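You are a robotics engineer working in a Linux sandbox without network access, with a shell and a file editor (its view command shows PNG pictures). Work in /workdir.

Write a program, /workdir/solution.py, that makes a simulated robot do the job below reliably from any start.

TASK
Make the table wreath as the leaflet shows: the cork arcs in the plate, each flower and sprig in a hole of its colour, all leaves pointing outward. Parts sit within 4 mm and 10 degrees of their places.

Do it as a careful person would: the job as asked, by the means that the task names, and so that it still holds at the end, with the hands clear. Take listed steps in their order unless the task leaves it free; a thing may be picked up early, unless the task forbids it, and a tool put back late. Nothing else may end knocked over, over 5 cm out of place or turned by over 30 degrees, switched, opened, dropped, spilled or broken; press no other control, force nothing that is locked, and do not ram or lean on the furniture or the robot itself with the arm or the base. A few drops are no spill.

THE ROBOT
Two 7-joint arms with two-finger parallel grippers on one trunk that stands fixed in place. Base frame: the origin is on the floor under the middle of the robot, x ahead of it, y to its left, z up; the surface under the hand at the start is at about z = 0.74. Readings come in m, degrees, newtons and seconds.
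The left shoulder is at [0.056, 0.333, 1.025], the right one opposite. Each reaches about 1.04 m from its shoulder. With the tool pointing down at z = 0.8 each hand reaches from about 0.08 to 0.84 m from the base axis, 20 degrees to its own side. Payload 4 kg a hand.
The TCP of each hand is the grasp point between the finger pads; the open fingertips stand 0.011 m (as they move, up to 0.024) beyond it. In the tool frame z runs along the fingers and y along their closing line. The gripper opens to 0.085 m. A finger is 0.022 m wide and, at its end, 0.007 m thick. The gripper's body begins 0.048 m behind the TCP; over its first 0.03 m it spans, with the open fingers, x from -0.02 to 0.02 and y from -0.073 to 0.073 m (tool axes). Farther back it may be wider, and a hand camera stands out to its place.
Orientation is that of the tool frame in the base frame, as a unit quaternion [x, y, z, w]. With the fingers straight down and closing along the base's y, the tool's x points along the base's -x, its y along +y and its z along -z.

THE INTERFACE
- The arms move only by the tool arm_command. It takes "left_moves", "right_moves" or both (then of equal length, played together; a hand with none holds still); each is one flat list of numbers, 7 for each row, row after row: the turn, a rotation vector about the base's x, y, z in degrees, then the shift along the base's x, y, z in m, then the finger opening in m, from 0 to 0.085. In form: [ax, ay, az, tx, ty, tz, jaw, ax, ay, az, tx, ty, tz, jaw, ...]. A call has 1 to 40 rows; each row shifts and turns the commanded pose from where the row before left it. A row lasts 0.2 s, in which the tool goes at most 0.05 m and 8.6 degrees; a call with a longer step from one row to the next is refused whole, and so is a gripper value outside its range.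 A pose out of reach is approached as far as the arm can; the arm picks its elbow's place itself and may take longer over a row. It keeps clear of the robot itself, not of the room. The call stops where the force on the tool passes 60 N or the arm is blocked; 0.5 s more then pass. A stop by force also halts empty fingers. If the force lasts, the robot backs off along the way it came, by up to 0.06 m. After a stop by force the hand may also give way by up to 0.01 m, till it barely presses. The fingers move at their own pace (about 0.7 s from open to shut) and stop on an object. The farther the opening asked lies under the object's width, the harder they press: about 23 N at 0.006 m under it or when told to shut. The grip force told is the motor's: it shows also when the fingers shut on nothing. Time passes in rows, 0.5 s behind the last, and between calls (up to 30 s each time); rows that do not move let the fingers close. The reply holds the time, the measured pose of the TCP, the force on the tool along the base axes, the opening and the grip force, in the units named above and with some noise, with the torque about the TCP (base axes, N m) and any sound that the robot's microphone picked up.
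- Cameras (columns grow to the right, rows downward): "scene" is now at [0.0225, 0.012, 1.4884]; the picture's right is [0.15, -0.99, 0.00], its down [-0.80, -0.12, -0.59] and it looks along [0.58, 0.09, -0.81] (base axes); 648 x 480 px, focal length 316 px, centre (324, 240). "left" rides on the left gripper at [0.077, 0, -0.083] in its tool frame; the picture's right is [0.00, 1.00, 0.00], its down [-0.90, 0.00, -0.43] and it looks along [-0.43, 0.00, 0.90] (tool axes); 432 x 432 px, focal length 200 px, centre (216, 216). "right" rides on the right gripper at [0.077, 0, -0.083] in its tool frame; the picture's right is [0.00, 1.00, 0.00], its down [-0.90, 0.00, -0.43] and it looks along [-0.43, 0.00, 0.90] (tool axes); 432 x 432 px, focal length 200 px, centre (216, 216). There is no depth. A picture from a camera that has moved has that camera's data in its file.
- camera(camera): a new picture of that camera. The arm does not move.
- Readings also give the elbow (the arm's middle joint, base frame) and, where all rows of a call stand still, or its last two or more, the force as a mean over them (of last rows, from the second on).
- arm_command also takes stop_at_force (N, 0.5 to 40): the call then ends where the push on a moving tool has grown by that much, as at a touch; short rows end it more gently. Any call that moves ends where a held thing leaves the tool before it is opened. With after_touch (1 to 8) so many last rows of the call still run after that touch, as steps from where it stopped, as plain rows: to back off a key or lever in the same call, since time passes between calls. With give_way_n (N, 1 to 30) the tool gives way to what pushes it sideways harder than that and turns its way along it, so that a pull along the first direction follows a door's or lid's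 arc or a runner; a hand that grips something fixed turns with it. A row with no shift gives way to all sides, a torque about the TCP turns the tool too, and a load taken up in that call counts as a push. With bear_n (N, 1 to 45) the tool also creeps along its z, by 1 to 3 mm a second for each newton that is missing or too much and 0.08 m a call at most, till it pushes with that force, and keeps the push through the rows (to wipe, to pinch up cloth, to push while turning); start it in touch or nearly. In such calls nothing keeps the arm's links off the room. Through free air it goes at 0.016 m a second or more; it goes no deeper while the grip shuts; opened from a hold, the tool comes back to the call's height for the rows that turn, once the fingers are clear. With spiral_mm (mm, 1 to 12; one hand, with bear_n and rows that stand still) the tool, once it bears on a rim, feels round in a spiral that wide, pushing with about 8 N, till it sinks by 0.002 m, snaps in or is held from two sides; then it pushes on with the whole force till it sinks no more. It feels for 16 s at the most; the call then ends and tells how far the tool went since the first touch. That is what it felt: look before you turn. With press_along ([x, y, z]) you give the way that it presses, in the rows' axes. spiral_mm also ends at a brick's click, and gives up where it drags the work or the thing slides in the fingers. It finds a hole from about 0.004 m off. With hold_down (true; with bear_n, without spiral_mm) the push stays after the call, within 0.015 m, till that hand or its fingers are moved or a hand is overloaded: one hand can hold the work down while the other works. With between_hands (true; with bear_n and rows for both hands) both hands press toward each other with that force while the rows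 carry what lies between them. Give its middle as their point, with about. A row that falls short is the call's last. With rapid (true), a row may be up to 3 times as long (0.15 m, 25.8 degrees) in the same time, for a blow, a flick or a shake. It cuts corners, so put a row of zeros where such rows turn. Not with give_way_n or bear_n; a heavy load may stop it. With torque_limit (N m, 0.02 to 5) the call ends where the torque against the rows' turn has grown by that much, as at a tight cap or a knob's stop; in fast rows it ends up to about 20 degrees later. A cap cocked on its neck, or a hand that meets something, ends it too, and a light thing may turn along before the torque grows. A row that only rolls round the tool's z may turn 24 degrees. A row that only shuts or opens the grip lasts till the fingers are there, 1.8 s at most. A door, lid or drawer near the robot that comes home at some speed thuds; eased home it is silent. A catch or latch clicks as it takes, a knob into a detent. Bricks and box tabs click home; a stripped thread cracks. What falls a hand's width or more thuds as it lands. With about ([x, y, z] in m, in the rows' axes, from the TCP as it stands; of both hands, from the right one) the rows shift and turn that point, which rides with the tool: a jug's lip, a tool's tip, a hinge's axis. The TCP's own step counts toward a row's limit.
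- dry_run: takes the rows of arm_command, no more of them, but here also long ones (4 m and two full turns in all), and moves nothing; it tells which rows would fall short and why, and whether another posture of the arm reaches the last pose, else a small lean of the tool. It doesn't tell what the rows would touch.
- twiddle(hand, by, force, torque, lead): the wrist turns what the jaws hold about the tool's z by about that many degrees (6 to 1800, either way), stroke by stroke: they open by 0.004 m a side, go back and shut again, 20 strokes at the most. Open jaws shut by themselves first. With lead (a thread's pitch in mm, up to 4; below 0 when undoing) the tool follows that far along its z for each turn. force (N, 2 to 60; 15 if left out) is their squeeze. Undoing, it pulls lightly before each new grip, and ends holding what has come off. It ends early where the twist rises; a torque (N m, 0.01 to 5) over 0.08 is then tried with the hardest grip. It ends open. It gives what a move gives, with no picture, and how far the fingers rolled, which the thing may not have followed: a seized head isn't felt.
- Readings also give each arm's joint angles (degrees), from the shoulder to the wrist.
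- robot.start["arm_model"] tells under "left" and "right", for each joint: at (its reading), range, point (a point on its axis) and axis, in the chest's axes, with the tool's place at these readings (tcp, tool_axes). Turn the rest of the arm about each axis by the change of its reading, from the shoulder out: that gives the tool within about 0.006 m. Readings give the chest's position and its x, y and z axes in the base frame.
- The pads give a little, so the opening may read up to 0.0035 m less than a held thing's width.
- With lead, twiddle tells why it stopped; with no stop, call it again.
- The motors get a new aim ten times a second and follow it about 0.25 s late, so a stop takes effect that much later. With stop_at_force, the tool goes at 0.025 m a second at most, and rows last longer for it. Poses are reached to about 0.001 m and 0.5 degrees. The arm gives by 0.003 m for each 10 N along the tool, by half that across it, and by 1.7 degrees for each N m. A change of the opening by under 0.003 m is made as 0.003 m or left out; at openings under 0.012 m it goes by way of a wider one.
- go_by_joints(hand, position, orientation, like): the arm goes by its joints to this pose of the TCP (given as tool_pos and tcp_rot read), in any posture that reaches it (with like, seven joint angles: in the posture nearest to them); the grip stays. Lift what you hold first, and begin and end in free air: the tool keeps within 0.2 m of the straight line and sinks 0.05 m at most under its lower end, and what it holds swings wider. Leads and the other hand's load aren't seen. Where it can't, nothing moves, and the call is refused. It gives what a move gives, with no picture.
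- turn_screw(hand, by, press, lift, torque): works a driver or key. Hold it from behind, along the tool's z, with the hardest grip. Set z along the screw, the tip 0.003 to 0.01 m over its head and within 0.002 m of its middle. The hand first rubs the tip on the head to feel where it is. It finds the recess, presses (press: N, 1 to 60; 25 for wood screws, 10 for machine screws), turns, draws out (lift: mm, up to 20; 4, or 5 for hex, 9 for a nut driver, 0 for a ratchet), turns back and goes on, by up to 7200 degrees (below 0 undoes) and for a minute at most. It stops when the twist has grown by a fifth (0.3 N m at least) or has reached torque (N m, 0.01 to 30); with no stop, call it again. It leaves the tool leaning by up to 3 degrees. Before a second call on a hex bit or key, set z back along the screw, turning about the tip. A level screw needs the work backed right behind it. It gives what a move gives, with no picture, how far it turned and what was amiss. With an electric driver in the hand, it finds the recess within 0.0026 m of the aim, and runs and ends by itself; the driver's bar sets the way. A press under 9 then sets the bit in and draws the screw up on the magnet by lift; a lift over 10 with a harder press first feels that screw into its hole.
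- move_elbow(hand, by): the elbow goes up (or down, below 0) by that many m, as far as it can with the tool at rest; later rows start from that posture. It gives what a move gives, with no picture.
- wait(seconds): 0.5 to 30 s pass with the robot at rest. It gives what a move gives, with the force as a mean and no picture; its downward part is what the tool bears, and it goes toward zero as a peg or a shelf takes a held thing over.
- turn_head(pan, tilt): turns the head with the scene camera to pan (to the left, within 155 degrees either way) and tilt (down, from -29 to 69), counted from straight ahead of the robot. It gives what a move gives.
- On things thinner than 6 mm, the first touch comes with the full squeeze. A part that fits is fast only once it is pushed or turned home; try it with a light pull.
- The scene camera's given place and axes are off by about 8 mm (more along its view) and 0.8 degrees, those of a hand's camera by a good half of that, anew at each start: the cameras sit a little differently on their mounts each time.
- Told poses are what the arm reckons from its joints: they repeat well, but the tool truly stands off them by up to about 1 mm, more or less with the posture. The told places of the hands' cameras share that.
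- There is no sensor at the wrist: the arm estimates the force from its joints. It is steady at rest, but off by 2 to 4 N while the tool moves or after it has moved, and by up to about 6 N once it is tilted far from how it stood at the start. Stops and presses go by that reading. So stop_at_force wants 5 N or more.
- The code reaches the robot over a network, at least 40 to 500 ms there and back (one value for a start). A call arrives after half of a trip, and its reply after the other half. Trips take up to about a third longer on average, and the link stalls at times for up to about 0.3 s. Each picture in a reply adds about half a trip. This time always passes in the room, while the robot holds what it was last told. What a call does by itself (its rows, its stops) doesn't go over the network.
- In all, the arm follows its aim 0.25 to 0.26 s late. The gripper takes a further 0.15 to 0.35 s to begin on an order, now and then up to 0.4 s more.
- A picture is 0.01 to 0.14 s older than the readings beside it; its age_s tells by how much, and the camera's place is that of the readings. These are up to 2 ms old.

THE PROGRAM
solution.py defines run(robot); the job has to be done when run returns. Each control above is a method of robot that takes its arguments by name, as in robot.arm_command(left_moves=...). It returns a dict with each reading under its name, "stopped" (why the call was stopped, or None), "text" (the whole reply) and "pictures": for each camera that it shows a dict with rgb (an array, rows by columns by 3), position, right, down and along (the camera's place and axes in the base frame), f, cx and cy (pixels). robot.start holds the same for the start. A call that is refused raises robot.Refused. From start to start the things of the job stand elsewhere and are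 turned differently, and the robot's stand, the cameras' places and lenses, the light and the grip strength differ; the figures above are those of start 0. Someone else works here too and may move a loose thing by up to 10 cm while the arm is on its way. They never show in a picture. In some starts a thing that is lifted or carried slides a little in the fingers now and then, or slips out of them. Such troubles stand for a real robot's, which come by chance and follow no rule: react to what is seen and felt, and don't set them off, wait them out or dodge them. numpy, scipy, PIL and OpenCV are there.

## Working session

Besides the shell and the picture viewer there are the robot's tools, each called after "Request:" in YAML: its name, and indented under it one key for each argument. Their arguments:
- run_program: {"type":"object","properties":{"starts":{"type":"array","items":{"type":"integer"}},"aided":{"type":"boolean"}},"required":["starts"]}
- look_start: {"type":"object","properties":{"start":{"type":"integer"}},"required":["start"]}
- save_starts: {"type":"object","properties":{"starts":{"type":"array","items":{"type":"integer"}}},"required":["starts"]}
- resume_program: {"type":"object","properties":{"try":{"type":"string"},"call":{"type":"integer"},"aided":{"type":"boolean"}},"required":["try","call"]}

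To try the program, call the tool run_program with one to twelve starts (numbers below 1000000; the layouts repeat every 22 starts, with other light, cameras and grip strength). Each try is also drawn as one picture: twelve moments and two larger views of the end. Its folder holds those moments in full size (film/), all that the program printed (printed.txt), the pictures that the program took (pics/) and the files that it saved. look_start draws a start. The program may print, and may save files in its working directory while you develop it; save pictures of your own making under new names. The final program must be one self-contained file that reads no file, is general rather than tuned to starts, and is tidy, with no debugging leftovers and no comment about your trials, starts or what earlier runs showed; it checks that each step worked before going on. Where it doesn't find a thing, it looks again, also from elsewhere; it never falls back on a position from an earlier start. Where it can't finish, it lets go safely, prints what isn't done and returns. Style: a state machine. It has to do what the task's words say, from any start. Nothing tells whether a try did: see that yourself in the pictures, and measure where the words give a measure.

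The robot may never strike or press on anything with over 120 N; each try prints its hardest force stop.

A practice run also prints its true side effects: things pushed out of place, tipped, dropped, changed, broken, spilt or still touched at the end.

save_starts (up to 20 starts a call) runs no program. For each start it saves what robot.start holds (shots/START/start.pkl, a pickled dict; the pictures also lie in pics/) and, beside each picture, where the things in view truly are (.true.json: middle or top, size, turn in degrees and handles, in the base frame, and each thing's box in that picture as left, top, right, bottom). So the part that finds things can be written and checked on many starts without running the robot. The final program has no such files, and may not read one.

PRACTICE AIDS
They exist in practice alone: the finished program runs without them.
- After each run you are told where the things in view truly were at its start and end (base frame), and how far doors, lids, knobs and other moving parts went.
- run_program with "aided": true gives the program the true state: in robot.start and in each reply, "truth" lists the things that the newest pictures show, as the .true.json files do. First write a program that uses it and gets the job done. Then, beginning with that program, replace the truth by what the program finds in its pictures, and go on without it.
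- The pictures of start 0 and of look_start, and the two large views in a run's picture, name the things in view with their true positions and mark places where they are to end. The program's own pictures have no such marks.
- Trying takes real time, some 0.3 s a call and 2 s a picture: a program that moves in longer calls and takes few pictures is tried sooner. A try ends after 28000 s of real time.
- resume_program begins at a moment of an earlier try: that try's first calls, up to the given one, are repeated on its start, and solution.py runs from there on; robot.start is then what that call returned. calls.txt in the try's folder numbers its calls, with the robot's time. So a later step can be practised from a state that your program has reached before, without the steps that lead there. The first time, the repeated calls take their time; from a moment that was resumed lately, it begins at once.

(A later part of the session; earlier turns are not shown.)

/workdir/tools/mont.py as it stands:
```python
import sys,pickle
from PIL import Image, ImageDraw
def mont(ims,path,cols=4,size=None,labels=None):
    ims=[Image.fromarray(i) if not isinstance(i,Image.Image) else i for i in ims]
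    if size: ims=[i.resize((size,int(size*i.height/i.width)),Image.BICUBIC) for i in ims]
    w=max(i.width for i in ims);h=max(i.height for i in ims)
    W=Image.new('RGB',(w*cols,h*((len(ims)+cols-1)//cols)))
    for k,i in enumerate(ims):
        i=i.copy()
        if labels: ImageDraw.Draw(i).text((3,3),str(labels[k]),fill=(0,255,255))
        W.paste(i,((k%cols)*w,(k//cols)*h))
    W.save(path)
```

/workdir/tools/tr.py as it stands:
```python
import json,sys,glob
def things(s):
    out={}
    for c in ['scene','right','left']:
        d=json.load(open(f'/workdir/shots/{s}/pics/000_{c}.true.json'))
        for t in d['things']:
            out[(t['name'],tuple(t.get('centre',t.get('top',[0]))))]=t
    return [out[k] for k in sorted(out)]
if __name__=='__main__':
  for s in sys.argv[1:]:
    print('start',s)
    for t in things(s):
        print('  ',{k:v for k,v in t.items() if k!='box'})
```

View /workdir/tmp/a.png

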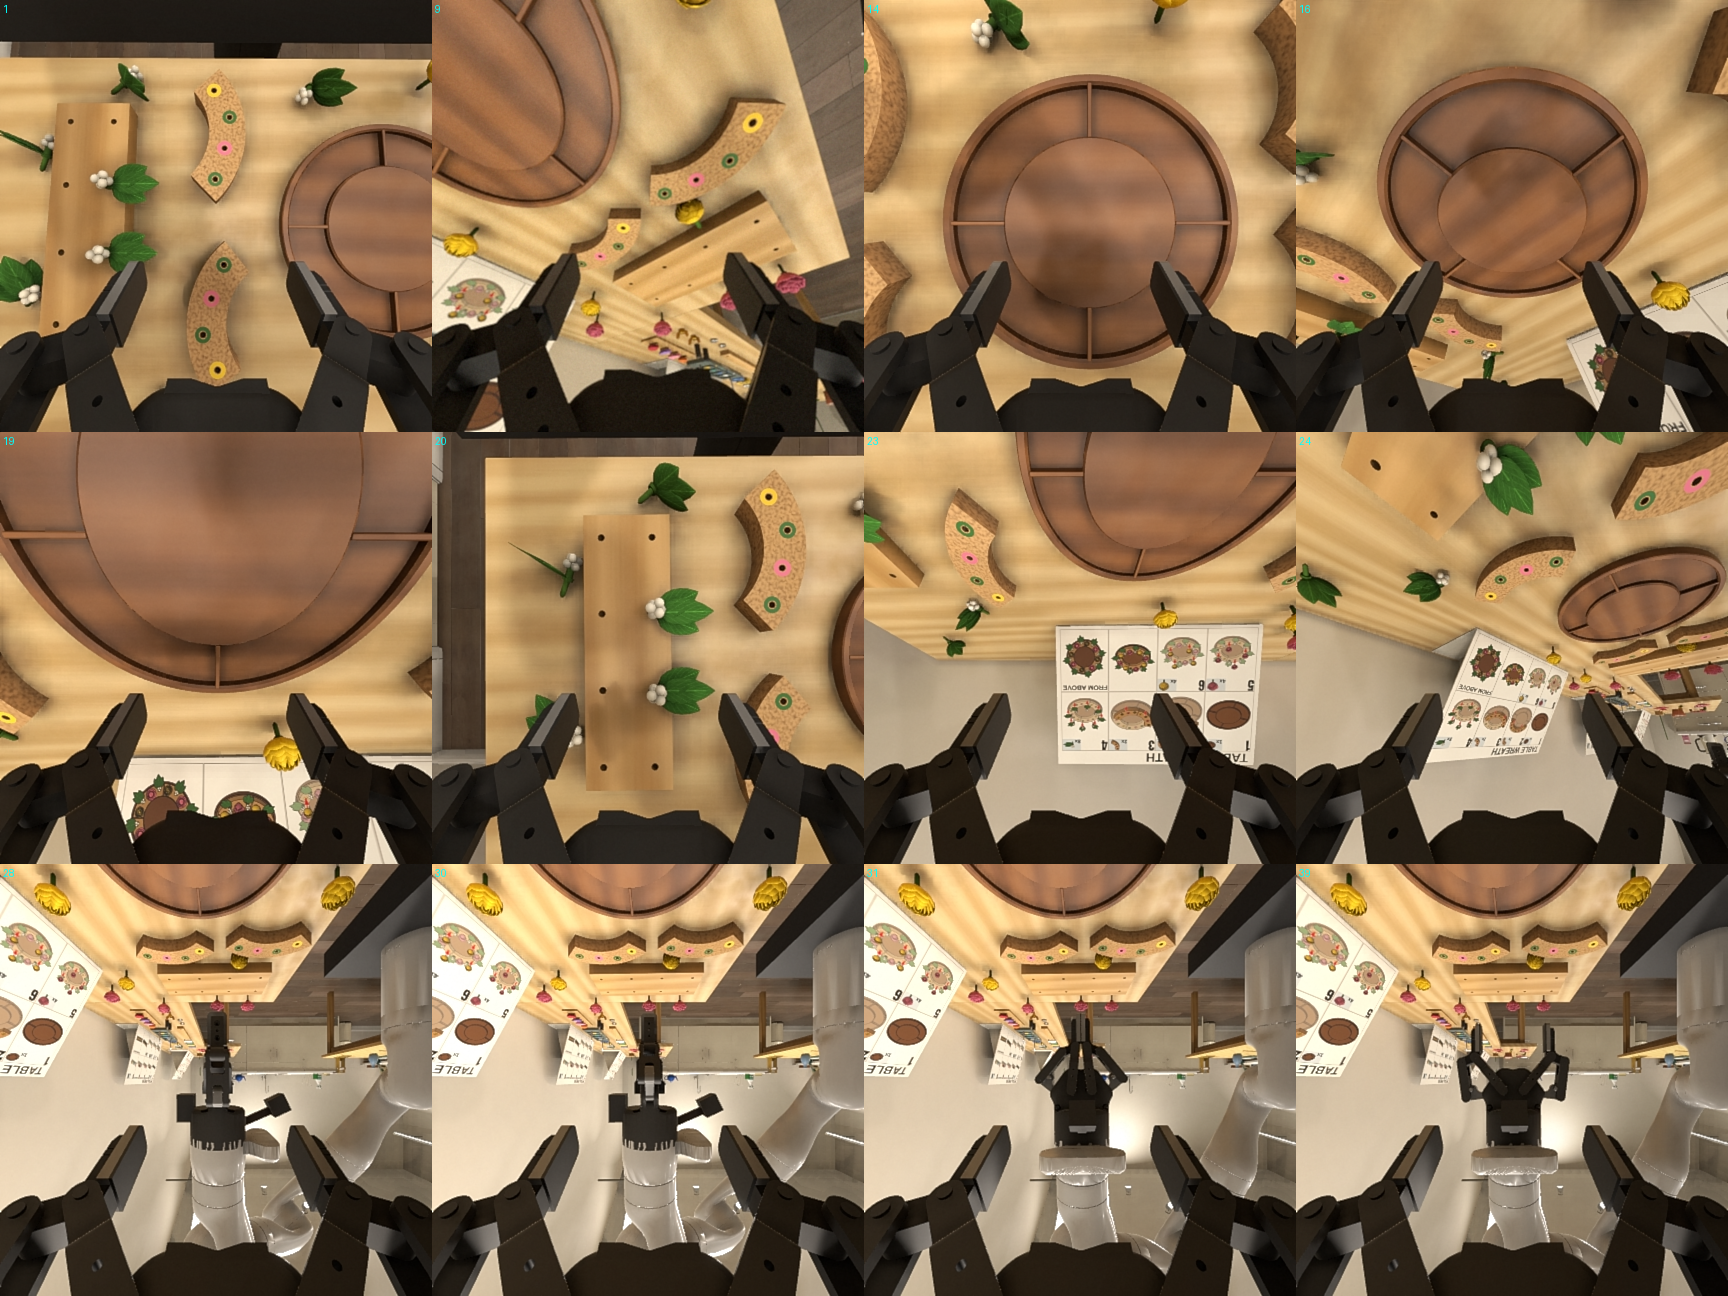

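```bash
cd /workdir && python3 - <<'E'
import sys,pickle; sys.path.insert(0,'/workdir/tools')
import numpy as np, cv2
from tr import things
def proj(p,X):
    d=np.asarray(X)-p['position']; z=d@p['along']
    return np.stack([p['cx']+p['f']*(d@p['right'])/z,p['cy']+p['f']*(d@p['down'])/z],-1)
for s in range(22):
    st=pickle.load(open(f'shots/{s}/start.pkl','rb')); T=things(s)
    pl=[t for t in T if t['name']=='wreath plate'][0]['centre']
    row=[]
    for c in ['scene','left','right']:
        p=st['pictures'][c]; im=p['rgb'].astype(float)
        g=np.array([[x,y,0.74] for x in np.linspace(-0.15,0.15,30) for y in np.linspace(-0.42,0.42,60) if np.hypot(x,y)>0.135])+[pl[0],pl[1],0]
        uv=proj(p,g).round().astype(int); ok=(uv[:,0]>=0)&(uv[:,0]<im.shape[1])&(uv[:,1]>=0)&(uv[:,1]<(im.shape[0] if c=='scene' else 250))
        px=im[uv[ok,1],uv[ok,0]]; m=np.median(px,0)
        hp=im[...,1]-cv2.GaussianBlur(im[...,1],(0,0),1.0)
        row.append(f"{c[0]} f{p['f']:.0f} {m.astype(int)} u{np.log(m[0]/m[1]):.2f} v{np.log(m[2]/m[1]):.2f} n{np.median(abs(hp)):.1f}")
    print(s,' | '.join(row))
E
python3 - <<'E'
import sys,pickle; sys.path.insert(0,'/workdir/tools')
import numpy as np
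from mont import mont
L=pickle.load(open('/workdir/runs/005_start0/log.pkl','rb'))
ims=[o['pictures'][c]['rgb'] for t,c,o in L]
for i in [0,1,9,14,19,23,28]:
    im=ims[i]; print(i,np.median(im[:250].reshape(-1,3),0), im[400:420,200:230].mean((0,1)))
mont([ims[i][130:340,130:310] for i in [28,30,31,33,35,39]],'/workdir/tmp/a.png',cols=3,size=540)
print([L[i][0][3] for i in (28,31)], {k:v for k,v in L[28][2]['pictures']['right'].items() if k!='rgb'})
E
```

```text
0 s f316 [184 147  91] u0.22 v-0.48 n0.6 | l f200 [200 161 103] u0.22 v-0.45 n1.3 | r f200 [195 155 103] u0.23 v-0.41 n0.7
1 s f330 [168 135  88] u0.22 v-0.43 n0.8 | l f200 [179 142  91] u0.23 v-0.44 n1.7 | r f200 [167 138  92] u0.19 v-0.41 n1.5
2 s f247 [183 146  96] u0.23 v-0.42 n1.2 | l f200 [176 145 100] u0.19 v-0.37 n1.1 | r f200 [175 147 104] u0.17 v-0.35 n1.2
3 s f244 [160 138 103] u0.15 v-0.29 n0.7 | l f200 [137 136 111] u0.01 v-0.20 n1.0 | r f200 [162 144 118] u0.12 v-0.20 n0.8
4 s f244 [211 176 120] u0.18 v-0.38 n0.9 | l f200 [217 183 125] u0.17 v-0.38 n1.6 | r f200 [197 167 118] u0.17 v-0.35 n0.8
5 s f304 [179 148 100] u0.19 v-0.39 n1.0 | l f200 [170 140 100] u0.19 v-0.34 n1.6 | r f200 [188 156 110] u0.19 v-0.35 n0.9
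6 s f333 [181 145  98] u0.22 v-0.39 n1.0 | l f200 [166 138  95] u0.18 v-0.37 n0.9 | r f200 [165 138 100] u0.18 v-0.32 n1.3
7 s f251 [179 149 104] u0.18 v-0.36 n1.3 | l f200 [170 147 109] u0.15 v-0.30 n1.0 | r f200 [160 137 100] u0.16 v-0.31 n1.0
8 s f246 [158 131  91] u0.19 v-0.36 n1.1 | l f200 [201 163 109] u0.21 v-0.40 n1.2 | r f200 [174 142  97] u0.20 v-0.38 n0.7
9 s f271 [150 127  83] u0.17 v-0.43 n0.6 | l f200 [186 152 102] u0.20 v-0.40 n1.0 | r f200 [164 134  88] u0.20 v-0.42 n1.5
10 s f264 [172 143  97] u0.18 v-0.39 n1.2 | l f200 [190 150 100] u0.24 v-0.41 n1.2 | r f200 [194 156 107] u0.22 v-0.38 n1.5
11 s f313 [167 139  93] u0.18 v-0.40 n0.7 | l f200 [181 147  98] u0.21 v-0.41 n1.3 | r f200 [175 150 107] u0.15 v-0.34 n0.9
12 s f257 [159 129  87] u0.21 v-0.39 n0.8 | l f200 [182 148 100] u0.21 v-0.39 n1.5 | r f200 [173 140  96] u0.21 v-0.38 n0.6
13 s f243 [170 146 105] u0.15 v-0.33 n0.8 | l f200 [175 153 114] u0.13 v-0.29 n0.8 | r f200 [162 144 108] u0.12 v-0.29 n0.9
14 s f314 [142 120  82] u0.17 v-0.38 n0.8 | l f200 [167 144 101] u0.15 v-0.35 n1.4 | r f200 [144 122  83] u0.17 v-0.39 n0.7
15 s f253 [173 144  98] u0.18 v-0.38 n1.0 | l f200 [156 133  91] u0.16 v-0.38 n1.5 | r f200 [174 142 100] u0.20 v-0.35 n0.6
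16 s f264 [164 145 108] u0.12 v-0.29 n1.5 | l f200 [172 148 112] u0.15 v-0.28 n1.2 | r f200 [160 140 108] u0.13 v-0.26 n0.7
17 s f294 [193 154 101] u0.23 v-0.42 n1.0 | l f200 [196 153  98] u0.25 v-0.45 n1.5 | r f200 [188 149 100] u0.23 v-0.40 n1.1
18 s f247 [181 151 106] u0.18 v-0.35 n0.8 | l f200 [192 152 107] u0.23 v-0.35 n1.0 | r f200 [196 164 120] u0.18 v-0.31 n0.8
19 s f323 [165 139  90] u0.17 v-0.43 n1.3 | l f200 [181 150  99] u0.19 v-0.42 n0.7 | r f200 [167 132  86] u0.24 v-0.43 n1.1
20 s f283 [170 145 100] u0.16 v-0.37 n0.7 | l f200 [174 148 102] u0.16 v-0.37 n1.1 | r f200 [181 148 107] u0.20 v-0.32 n1.0
21 s f274 [178 146  96] u0.20 v-0.42 n1.2 | l f200 [190 150 102] u0.24 v-0.39 n1.4 | r f200 [182 160 116] u0.13 v-0.32 n1.5
0 [185. 147.  96.] [30.67333333 25.88166667 19.87      ]
1 [167. 126.  82.] [44.24666667 40.16166667 34.94833333]
9 [171. 124.  88.] [28.02833333 21.60666667 13.2       ]
14 [172. 125.  89.] [38.025 33.2   27.55 ]
19 [143. 100.  73.] [29.075      21.27833333 13.77333333]
23 [188. 155. 103.] [32.27166667 23.13       13.52833333]
28 [183. 154. 117.] [37.915      28.56833333 17.63166667]
[(array([0.4489, 0.1996, 0.9493]), array([[-9.99982e-01, -5.99994e-03, -5.99994e-06],
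       [-5.99994e-03,  9.99980e-01,  1.99998e-03],
       [-5.99994e-06,  1.99998e-03, -9.99998e-01]])), (array([0.4494, 0.1991, 0.9494]), array([[-0.00284481, -0.99997999,  0.0056496 ],
       [-0.99997999,  0.0028128 , -0.00566561],
       [ 0.0056496 , -0.00566561, -0.99996799]]))] {'position': array([ 0.4495, -0.0701,  1.0204]), 'right': array([-1.    ,  0.0038,  0.001 ]), 'down': array([ 9.0e-04, -3.1e-03,  1.0e+00]), 'along': array([0.0038, 1.    , 0.0031]), 'f': 199.6, 'cx': 216.0, 'cy': 216.0, 'age_s': 0.035}
```

View /workdir/tmp/a.png

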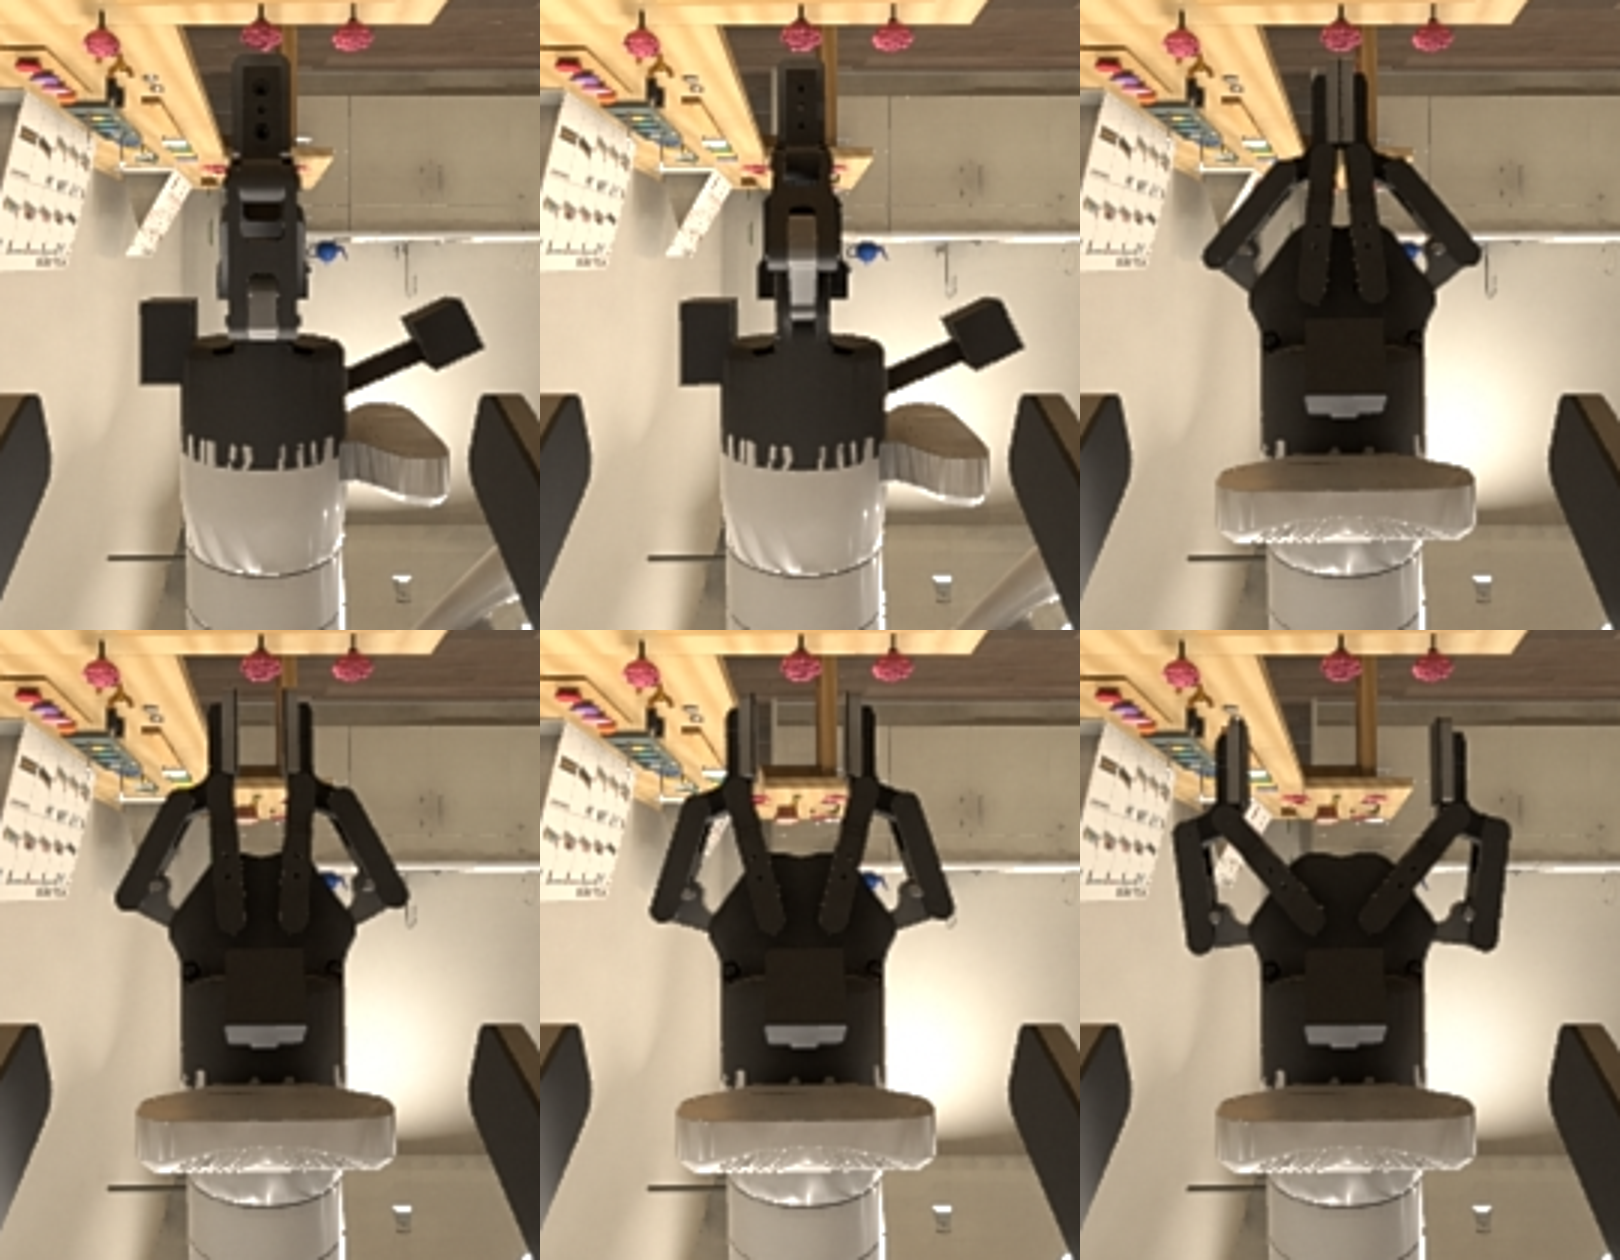

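```bash
cd /workdir
mkdir -p src && cat > tools/v0.py <<'E'
import numpy as np, cv2
from scipy.spatial.transform import Rotation as Rot
from scipy.optimize import least_squares
class V:
    def __init__(s,p,corr=np.zeros(6)):
        s.rgb=p['rgb']; s.f=p['f']; s.c=np.array([p['cx']-.5,p['cy']-.5])
        s.p0=np.array(p['position']); s.R0=Rot.from_matrix(np.stack([p['right'],p['down'],p['along']],1)).as_matrix(); s.set(corr)
    def set(s,c):
        s.p=s.p0+s.R0@c[:3]; s.R=s.R0@Rot.from_rotvec(c[3:6]).as_matrix()
    def proj(s,X):
        d=(np.asarray(X)-s.p)@s.R; return s.c+s.f*d[...,:2]/d[...,2:]
    def ray(s,uv):
        uv=np.asarray(uv,float); d=np.concatenate([(uv-s.c)/s.f,np.ones(uv.shape[:-1]+(1,))],-1); return d@s.R.T
    def plane(s,uv,z):
        d=s.ray(uv); return s.p+d*((z-s.p[2])/d[...,2:])
    def samp(s,X,img=None):
        uv=s.proj(X).astype(np.float32); return cv2.remap(s.rgb if img is None else img,uv[...,0],uv[...,1],cv2.INTER_CUBIC)
    def ortho(s,c,z,half,res,img=None):
        a=np.arange(-half,half,res); X=np.stack(np.broadcast_arrays(c[0]-a[:,None],c[1]-a[None,:],z),-1); return s.samp(X,img)
E
python3 - <<'E'
import sys,pickle; sys.path.insert(0,'/workdir/tools')
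from v0 import *
from mont import mont
L=pickle.load(open('/workdir/runs/005_start0/log.pkl','rb'))
def feats(rgb):
    f=rgb.astype(np.float32)+8; u=np.log(f[...,0]/f[...,1]); v=np.log(f[...,2]/f[...,1]); return u,v
def rings(V_):
    u,v=feats(V_.rgb); out=[]
    for k,m in enumerate([(v<-0.85)&(u<0.35)&(u>0)&(V_.rgb[...,0]>130),(u<-0.05)&(V_.rgb[...,1]>50),(u>0.4)&(v>-0.15)&(V_.rgb[...,0]>120)]):
        cs,_=cv2.findContours(m.astype(np.uint8),cv2.RETR_EXTERNAL,cv2.CHAIN_APPROX_NONE)
        for c in cs:
            if len(c)<14: continue
            P=V_.plane(c[:,0],0.764)[:,:2]; cc=P.mean(0); r=np.linalg.norm(P-cc,axis=1)
            if not(0.0045<r.mean()<0.009 and r.std()<0.0011): continue
            for it in range(3):
                th=np.linspace(0,2*np.pi,48,endpoint=False); rr=np.arange(0.0045,0.0115,0.0001)
                X=np.stack(np.broadcast_arrays(cc[0]+np.cos(th)[:,None]*rr,cc[1]+np.sin(th)[:,None]*rr,0.764),-1)
                s=V_.samp(X,V_.rgb.astype(np.float32))
                g=[s[...,1]-s[...,2]*1.2, s[...,1]-s[...,0]*.8, s[...,2]*1.5-s[...,1]][k]
                g=cv2.GaussianBlur(g,(0,0),sigmaX=4,sigmaY=0.1); d=-np.diff(g,axis=1); e=rr[d.argmax(1)]+0.00005
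                A=np.stack([np.cos(th),np.sin(th),np.ones(48)],1); x=np.linalg.lstsq(A,e,rcond=None)[0]; cc=cc+x[:2]; sd=(e-A@x).std()
            if sd<0.0005: out.append((k,np.r_[cc,0.764],x[2],sd))
    return out
cal={}
for h,idx in [('right',list(range(7))+list(range(14,23))),('left',list(range(7,14))+[25,26,27])]:
    Vs=[V(L[i][2]['pictures'][h]) for i in idx]
    corr=np.zeros(6)
    for rep in range(2):
        pts=[];obs=[];rad=[]
        for j,v in enumerate(Vs):
            v.set(corr)
            for k,X,r,sd in rings(v):
                m=[i for i,(kk,P) in enumerate(pts) if kk==k and np.linalg.norm(P-X)<0.022]
                if not m: pts.append((k,X)); m=[len(pts)-1]
                obs.append((j,m[0],v.proj(X))); rad.append((k,r))
        cnt=np.bincount([o[1] for o in obs]); obs=[o for o in obs if cnt[o[1]]>=3]
        def res(x):
            for v in Vs: v.set(x[:6])
            P=x[6:].reshape(-1,3)
            return np.concatenate([Vs[j].proj(P[i])-uv for j,i,uv in obs]+[x[:3]/0.005*0.3,x[3:6]/0.01*0.3])
        r=least_squares(res,np.r_[corr,np.array([p[1] for p in pts]).ravel()],loss='soft_l1',f_scale=0.5,x_scale=0.01); corr=r.x[:6]
    print(h,len(obs),'corr mm',np.round(corr[:3]*1e3,2),'deg',np.round(np.degrees(corr[3:]),3),'rms px',np.sqrt(np.mean(r.fun**2)))
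    rr=r.fun[:-6].reshape(-1,2)
    for j in range(len(Vs)):
        m=[o[0]==j for o in obs]
        if any(m): print('   view',idx[j],sum(m),rr[m].mean(0).round(2),rr[m].std(0).round(2))
    print([(k,np.median([r for kk,r in rad if kk==k]).round(5)) for k in range(3)])
    P=r.x[6:].reshape(-1,3)
    for i,(k,_) in enumerate(pts):
        if cnt[i]>=3: print(k,P[i].round(4),cnt[i])
    cal[h]=corr
pickle.dump(cal,open('/workdir/tmp/cal0.pkl','wb'))
E
```

```text
right 48 corr mm [-0.4  -4.99 -1.97] deg [ 0.086 -0.039 -0.027] rms px 0.15745423204721504
   view 0 5 [ 0.23 -0.02] [0.05 0.08]
   view 1 8 [0.01 0.07] [0.07 0.07]
   view 2 4 [0.11 0.04] [0.09 0.06]
   view 3 8 [-0.24  0.01] [0.1  0.09]
   view 4 5 [ 0.03 -0.08] [0.06 0.1 ]
   view 6 3 [-0.14 -0.33] [0.06 0.  ]
   view 16 1 [0.15 0.22] [0. 0.]
   view 20 5 [ 0.21 -0.05] [0.11 0.11]
   view 21 6 [0.04 0.08] [0.07 0.08]
   view 22 3 [-0.25  0.03] [0.07 0.06]
[(0, np.float64(0.00825)), (1, np.float64(0.00783)), (2, np.float64(0.00861))]
0 [ 0.3158 -0.0792  0.7644] 7
1 [ 0.4231 -0.0773  0.7646] 5
1 [ 0.349  -0.061   0.7646] 8
2 [ 0.5539 -0.0807  0.7653] 6
2 [ 0.3866 -0.0667  0.7647] 10
0 [ 0.6252 -0.0736  0.7658] 3
1 [ 0.5909 -0.0892  0.7655] 4
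1 [ 0.5185 -0.0672  0.7647] 5
left 47 corr mm [-2.7   0.21  0.22] deg [-0.198  0.232  0.545] rms px 0.32194019097355747
   view 7 4 [0.51 0.17] [0.11 0.18]
   view 8 8 [-0.07  0.13] [0.09 0.08]
   view 9 4 [-0.32  0.68] [0.12 0.13]
   view 10 8 [ 0.55 -0.08] [0.31 0.18]
   view 11 6 [ 0.07 -0.15] [0.08 0.15]
   view 13 3 [-0.34 -0.62] [0.06 0.12]
   view 25 6 [-0.09 -0.14] [0.12 0.05]
   view 26 6 [-0.19  0.1 ] [0.15 0.11]
   view 27 2 [ 0.04 -0.15] [0.01 0.04]
[(0, np.float64(0.00836)), (1, np.float64(0.00801)), (2, np.float64(0.00854))]
0 [0.3007 0.2954 0.7649] 6
1 [0.4074 0.3058 0.765 ] 7
1 [0.3327 0.3163 0.7652] 7
2 [0.3705 0.3137 0.7653] 9
0 [0.4827 0.3144 0.7652] 5
1 [0.5883 0.3282 0.7657] 4
1 [0.5136 0.3362 0.7653] 5
2 [0.5512 0.3347 0.7656] 4
```

```bash
cd /workdir && python3 - <<'E'
import sys,pickle; sys.path.insert(0,'/workdir/tools')
from v0 import *
from mont import mont
L=pickle.load(open('/workdir/runs/005_start0/log.pkl','rb')); cal=pickle.load(open('/workdir/tmp/cal0.pkl','rb'))
Vs={i:V(o['pictures'][c],cal[c]) for i,(t,c,o) in enumerate(L) if c!='scene'}
# plate: radial profiles in top view for z=.756
import matplotlib
E
python3 - <<'E'
import sys,pickle; sys.path.insert(0,'/workdir/tools')
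from v0 import *
from mont import mont
L=pickle.load(open('/workdir/runs/005_start0/log.pkl','rb')); cal=pickle.load(open('/workdir/tmp/cal0.pkl','rb'))
Vs={i:V(o['pictures'][c],cal[c]) for i,(t,c,o) in enumerate(L) if c!='scene'}
c=np.array([0.475,0.125])
# polar unwrap
th=np.radians(np.arange(0,360,0.4)); rr=np.arange(0.06,0.135,0.00025)
ims=[]
for i in [14,15,16,17]:
    X=np.stack(np.broadcast_arrays(c[0]+np.cos(th)[None]*rr[:,None],c[1]+np.sin(th)[None]*rr[:,None],0.7565),-1)
    im=Vs[i].samp(X).copy()
    for r in np.arange(0.06,0.135,0.01): im[int(round((r-0.06)/0.00025)),::12]=(0,255,255)
    ims.append(im); print(Vs[i].p)
ims+= [Vs[20].ortho((0.367,-0.073),0.7646,0.09,0.0002)[:,150:750].transpose(1,0,2)[i*300:i*300+300] for i in range(2)]
ims=[ims[0],ims[1],ims[2],ims[4],ims[3],ims[5]]
mont(ims,'/workdir/tmp/a.png',cols=2)
E
```

```text
[0.46718284 0.11842499 0.92439583]
[0.47399692 0.12787489 0.92189868]
[0.39033562 0.21030164 0.91232749]
[0.3549859  0.12561001 0.91274791]Traceback (most recent call last):
  File "<stdin>", line 7, in <module>
ModuleNotFoundError: No module named 'matplotlib'
```

View /workdir/tmp/a.png

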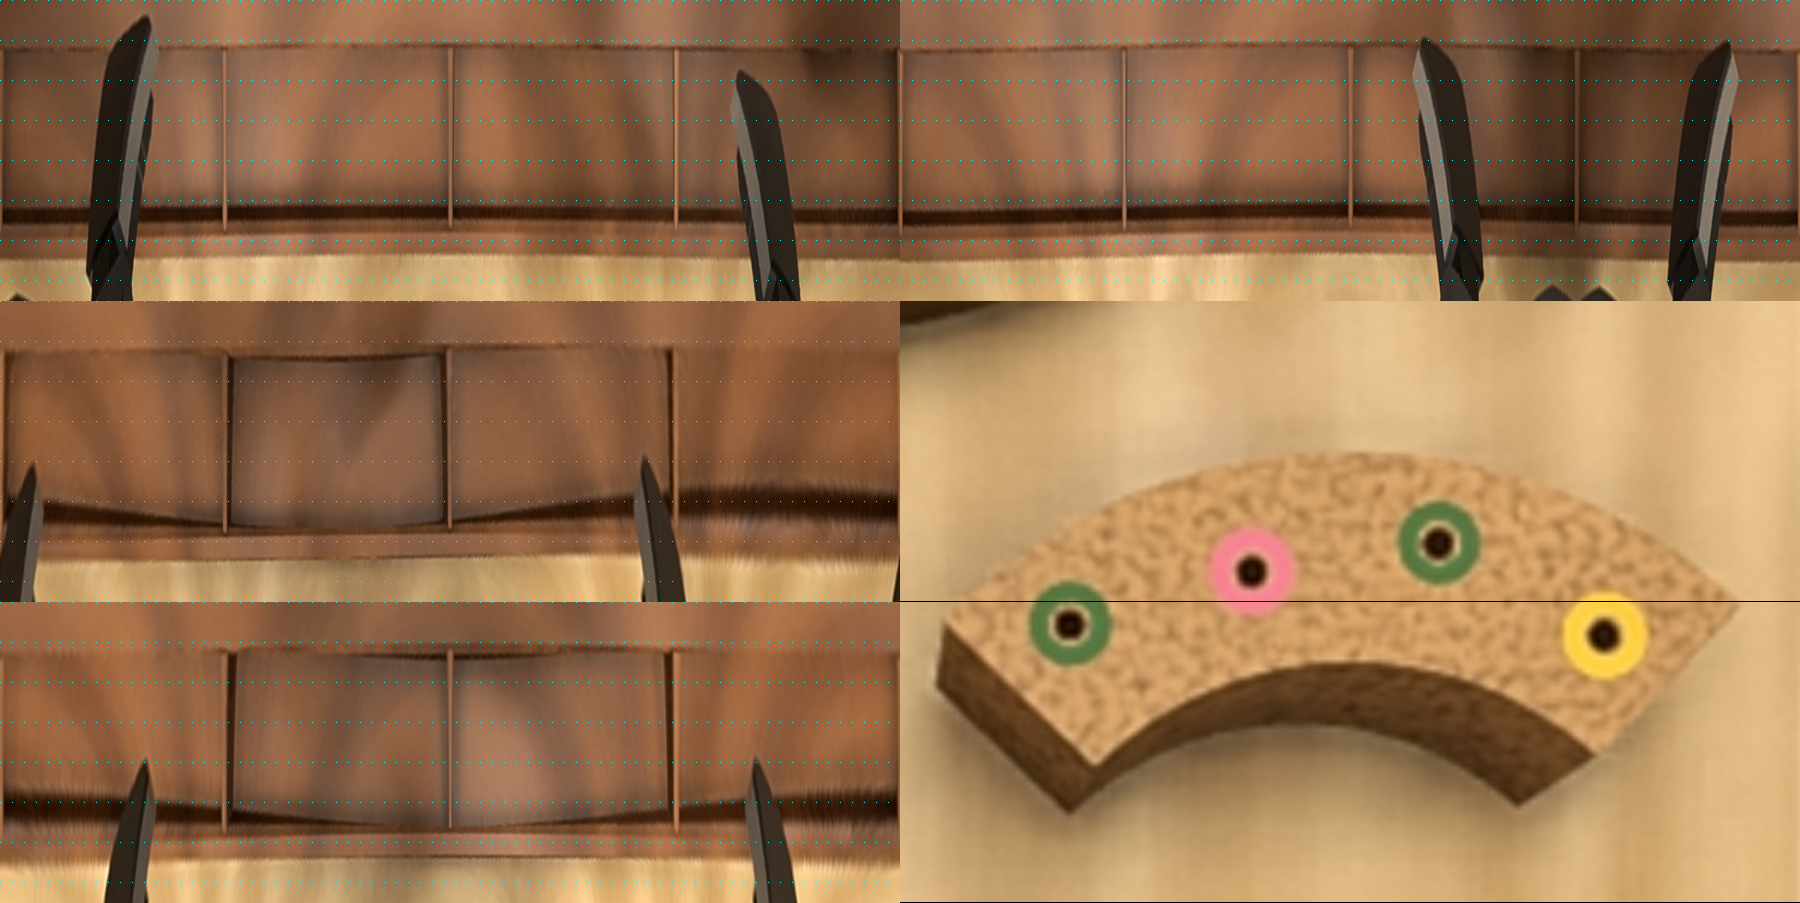

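```bash
cd /workdir
cat > tools/col.py <<'E'
import numpy as np, cv2
TABLE=np.array([185.,152.,104.])
def wb_gain(p,plate):
    from v0 import V
    v=V(p); g=np.array([[x,y,0.74] for x in np.linspace(-0.15,0.15,30) for y in np.linspace(-0.42,0.42,60) if np.hypot(x,y)>0.135])+[plate[0],plate[1],0]
    uv=v.proj(g).round().astype(int); im=p['rgb']; ok=(uv[:,0]>=0)&(uv[:,0]<im.shape[1])&(uv[:,1]>=0)&(uv[:,1]<(im.shape[0] if im.shape[1]>500 else 250))
    px=im[uv[ok,1],uv[ok,0]].astype(float)+1; c=np.median(px/px[:,1:2],0)
    return (TABLE/TABLE[1])/c
def scores(f):
    R,G,B=f[...,0],f[...,1],f[...,2]
    green=np.minimum(G-0.99*R-1.5,(0.80*G-B-2)*0.7)
    yellow=np.minimum(np.minimum(0.42*G-B+1,R-1.03*G),np.minimum(1.62*G-R,G-28))
    pink=np.minimum(R-1.45*G-5,(B-0.90*G-1)*2)
    white=np.minimum(np.minimum(B-0.80*G,1.17*G-R),(G-85)*0.3)
    return green,yellow,pink,white
def paint(f):
    s=scores(f); out=np.repeat(f.mean(2,keepdims=True)*0.5,3,2).astype(np.uint8)
    for m,c in zip(s[::-1],[(0,255,0),(255,255,0),(255,0,128),(200,200,255)][::-1]): out[m>0]=c
    return out
E
python3 - <<'E'
import sys,pickle; sys.path.insert(0,'/workdir/tools')
from col import *; from tr import things; from mont import mont
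ims=[]
for s,c in [(3,'left'),(3,'right'),(17,'left'),(16,'right')]:
    st=pickle.load(open(f'/workdir/shots/{s}/start.pkl','rb')); pl=[t for t in things(s) if t['name']=='wreath plate'][0]['centre']
    p=st['pictures'][c]; g=wb_gain(p,pl); f=p['rgb']*g; ims+=[f.clip(0,255).astype(np.uint8),paint(f)]
st=pickle.load(open(f'/workdir/shots/0/start.pkl','rb')); G={c:wb_gain(st['pictures'][c],(0.475,0.125)) for c in ['left','right']}
L=pickle.load(open('/workdir/runs/004_start0/log.pkl','rb'))
for i in [3,7,11,12,13,16,17,1]:
    t,c,o=L[i]; f=o['pictures'][c]['rgb']*G[c]; ims+=[paint(f)]
mont(ims,'/workdir/tmp/a.png',cols=4,size=400)
E
```

```text
(no output)
```

View /workdir/tmp/a.png

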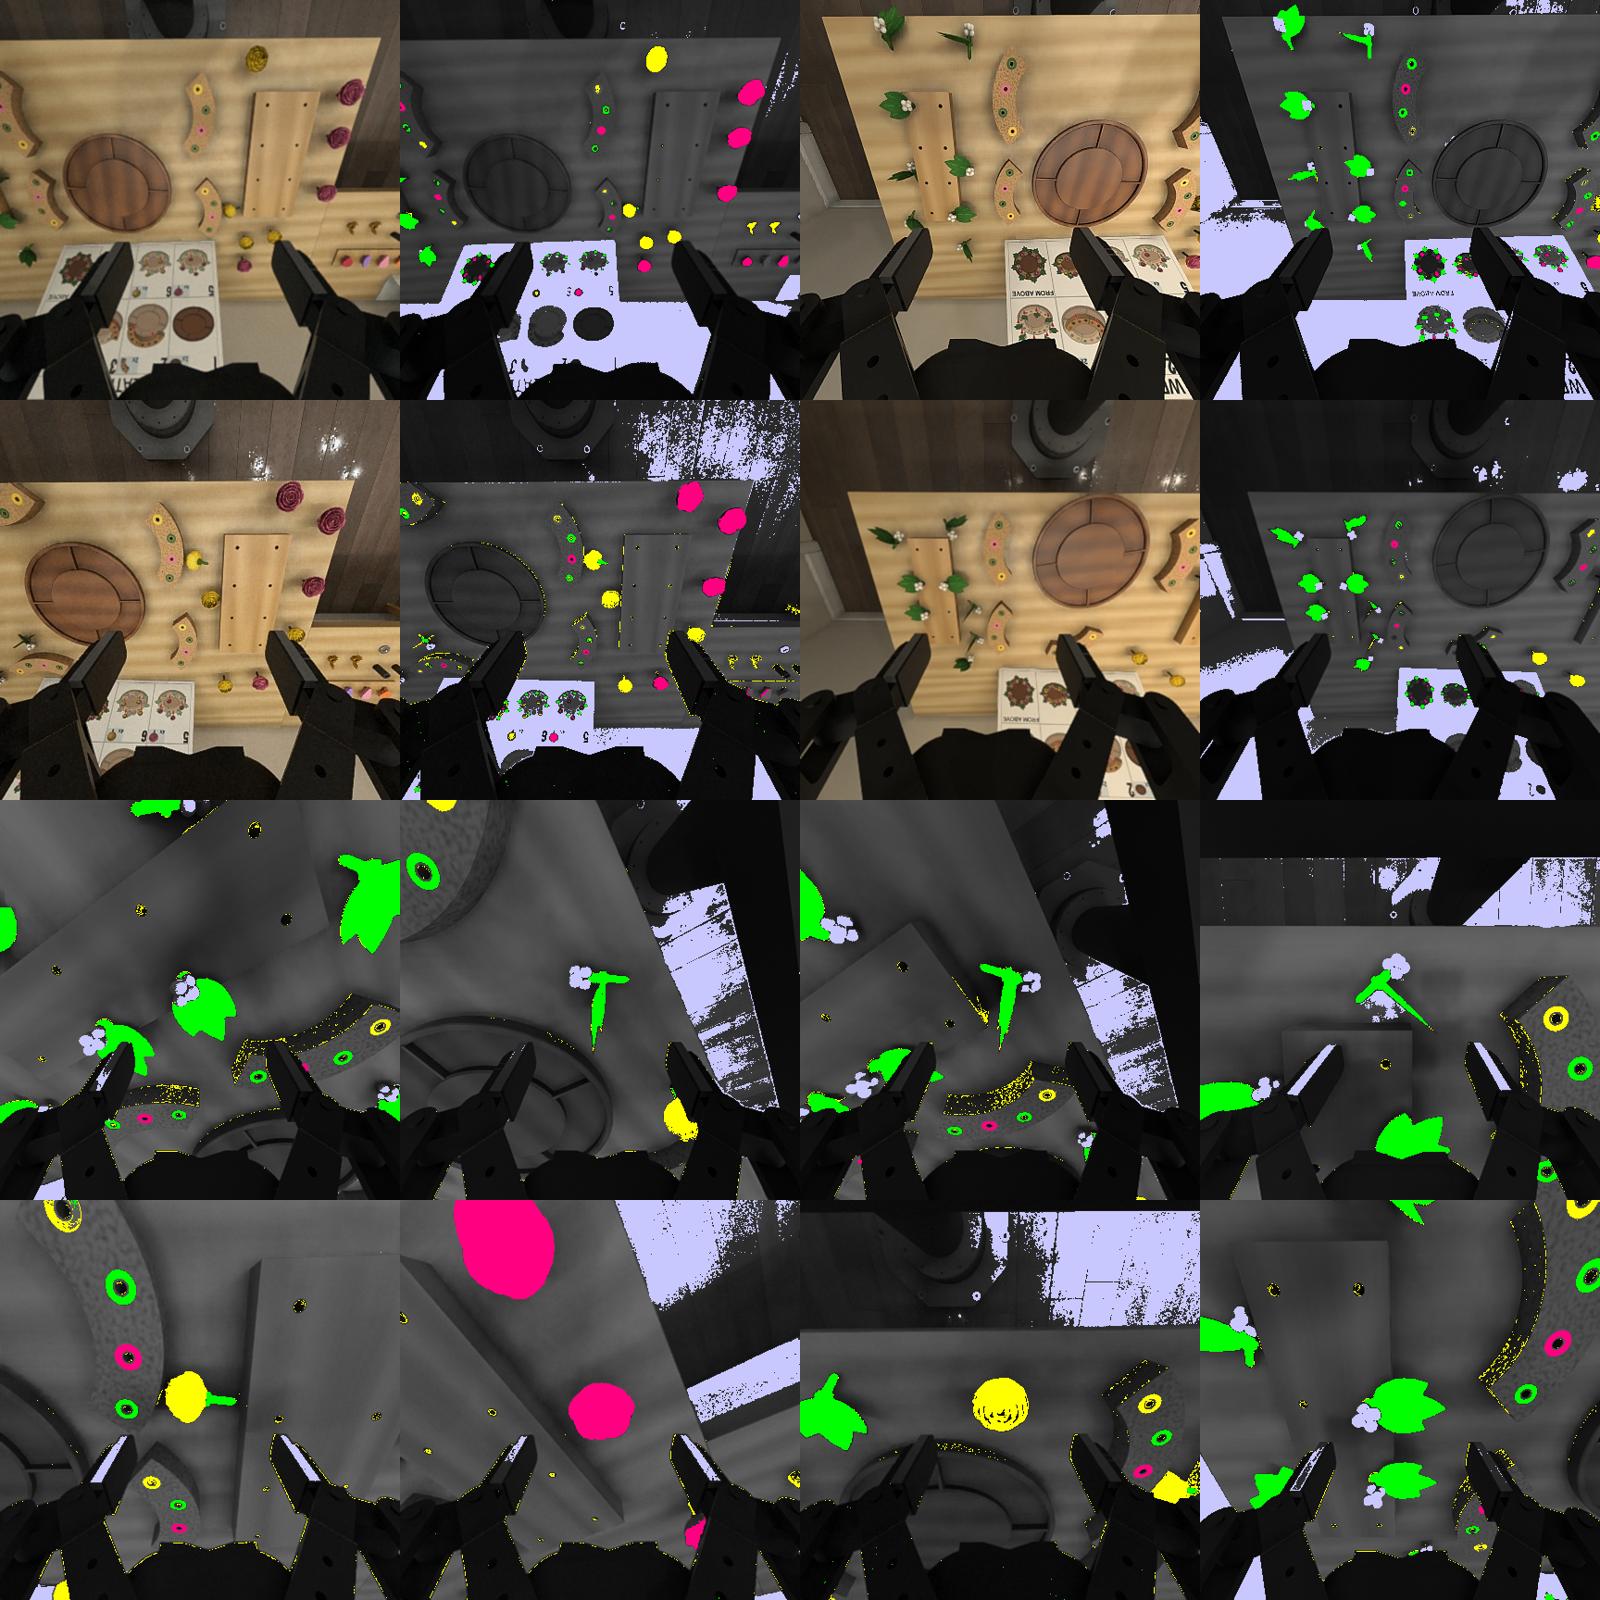

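```bash
cd /workdir && python3 - <<'E'
import sys,pickle; sys.path.insert(0,'/workdir/tools')
from v0 import *
from mont import mont
np.set_printoptions(precision=4,suppress=True)
L=pickle.load(open('/workdir/runs/004_start0/log.pkl','rb')); cal=pickle.load(open('/workdir/tmp/cal0.pkl','rb'))
Vs={i:V(o['pictures'][c],cal[c]) for i,(t,c,o) in enumerate(L) if c!='scene'}
def tri(d):
    A=np.zeros((3,3));b=np.zeros(3);q={}
    for i,uv in d.items():
        uv=(np.array(uv)+.5)*130/440-.5+156; q[i]=uv; r=Vs[i].ray(uv); r/=np.linalg.norm(r); M=np.eye(3)-np.outer(r,r); A+=M;b+=M@Vs[i].p
    X=np.linalg.solve(A,b); print(X,[round(float(np.linalg.norm(Vs[i].proj(X)-q[i])),1) for i in d]); return X
print('A'); At=tri({1:(371,233),2:(301,95),4:(395,236)}); A1=tri({1:(305,141),2:(174,108),4:(313,127)}); A2=tri({1:(296,311),2:(340,198),4:(313,342)})
Ab=[tri({1:(50,279),2:(139,381),4:(24,253)}),tri({1:(93,256),2:(135,342),4:(78,223)}),tri({1:(96,297),2:(177,360),4:(80,281)})]
print('B'); Bs=tri({5:(192,76),6:(92,144),7:(310,128),8:(193,88)}); Bt=tri({5:(305,372),6:(350,247),7:(179,402),8:(336,368)}); Bc=tri({5:(135,156),6:(130,229),7:(220,122),8:(130,166)}); Bb=tri({5:(87,222),7:(130,120),8:(76,242)})
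print('C'); Cs=tri({11:(130,82),12:(42,210)}); Ct=tri({11:(201,395),12:(339,328)}); Cc=tri({11:(232,107),12:(118,140)})
def frame(s,c,t):
    z=(c-s)/np.linalg.norm(c-s); x=t-s; x-=z*(x@z); x/=np.linalg.norm(x); return np.stack([x,np.cross(z,x),z],1)
RB=frame(Bs,Bb,Bt); RC=frame(Cs,Cc,Ct); print(RB,(Bt-Bs)@RB,(Bc-Bs)@RB,(Bb-Bs)@RB); print(RC,(Ct-Cs)@RC,(Cc-Cs)@RC)
def cut(v,o,e1,e2,r1,r2,res=0.0001):
    a=np.arange(*r1,res); b=np.arange(*r2,res)[::-1]
    im=v.samp(o+a[None,:,None]*e1+b[:,None,None]*e2).copy(); im[::50,::10]=(0,255,255); im[::10,::50]=(0,255,255); return im
ims=[cut(Vs[8],Bs,RB[:,0],RB[:,2],(-0.015,0.06),(-0.005,0.05)),cut(Vs[12],Cs,RC[:,0],RC[:,2],(-0.015,0.06),(-0.005,0.05))]
top=np.mean(Ab,0); print('top',top)
RA=Rot.from_euler('ZY',[90,4],degrees=True).as_matrix(); As=top-RA[:,2]*0.0425; print(As,[(x-As)@RA for x in [At,A1,A2]+Ab])
e1=RA@[1,0,0.13]
ims.append(cut(Vs[4],As+RA[:,2]*0.0215,e1,RA[:,1],(-0.015,0.06),(-0.03,0.025)))
print('F'); 
Fs=tri({13:(334,207),14:(292,108)}); Fc=tri({13:(232,199),14:(225,190)})
z=(Fc-Fs)/np.linalg.norm(Fc-Fs); r=Fc-Vs[13].p; x=np.cross(z,r); x/=np.linalg.norm(x); print(z)
ims.append(cut(Vs[13],Fs,x,z,(-0.035,0.04),(-0.005,0.05)))
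mont(ims,'/workdir/tmp/a.png',cols=2)
E
```

```text
A
[ 0.4304 -0.138   0.7731] [0.2, 0.1, 0.3]
[ 0.4115 -0.1522  0.7718] [0.1, 0.3, 0.2]
[ 0.4494 -0.1518  0.7721] [0.2, 0.6, 0.5]
[ 0.4305 -0.1983  0.7897] [0.2, 0.2, 0.1]
[ 0.4257 -0.1903  0.7899] [0.2, 0.5, 0.6]
[ 0.4346 -0.1904  0.7893] [0.3, 0.4, 0.7]
B
[0.2815 0.0553 0.7431] [0.4, 0.5, 0.3, 0.0]
[0.3258 0.0768 0.7832] [0.5, 0.4, 0.5, 1.1]
[0.2973 0.0431 0.7478] [0.3, 0.8, 0.7, 0.4]
[0.3117 0.0325 0.7515] [0.5, 0.3, 0.2]
C
[ 0.3072 -0.2112  0.751 ] [0.3, 0.3]
[ 0.3216 -0.1586  0.7815] [0.2, 0.2]
[ 0.2929 -0.1963  0.7493] [0.6, 0.6]
[[ 0.3687 -0.5066  0.7794]
 [ 0.7083 -0.3898 -0.5884]
 [ 0.6019  0.769   0.2151]] [ 0.0557 -0.      0.0305] [0.     0.0003 0.0206] [-0.      0.      0.0388]
[[ 0.5608  0.4613 -0.6876]
 [ 0.5993  0.3468  0.7215]
 [ 0.5713 -0.8167 -0.082 ]] [0.057  0.     0.0255] [0.     0.     0.0207]
top [ 0.4303 -0.193   0.7896]
[ 0.4303 -0.196   0.7472] [array([ 0.056 , -0.0002,  0.0298]), array([0.042 , 0.0187, 0.0276]), array([ 0.0423, -0.0191,  0.0279]), array([-0.0053, -0.0002,  0.0422]), array([0.0027, 0.0046, 0.043 ]), array([ 0.0026, -0.0044,  0.0423])]
F
[0.4056 0.3852 0.7577] [0.2, 0.2]
[0.4031 0.3642 0.7585] [0.1, 0.1]
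[-0.1192 -0.9922  0.0365]
```

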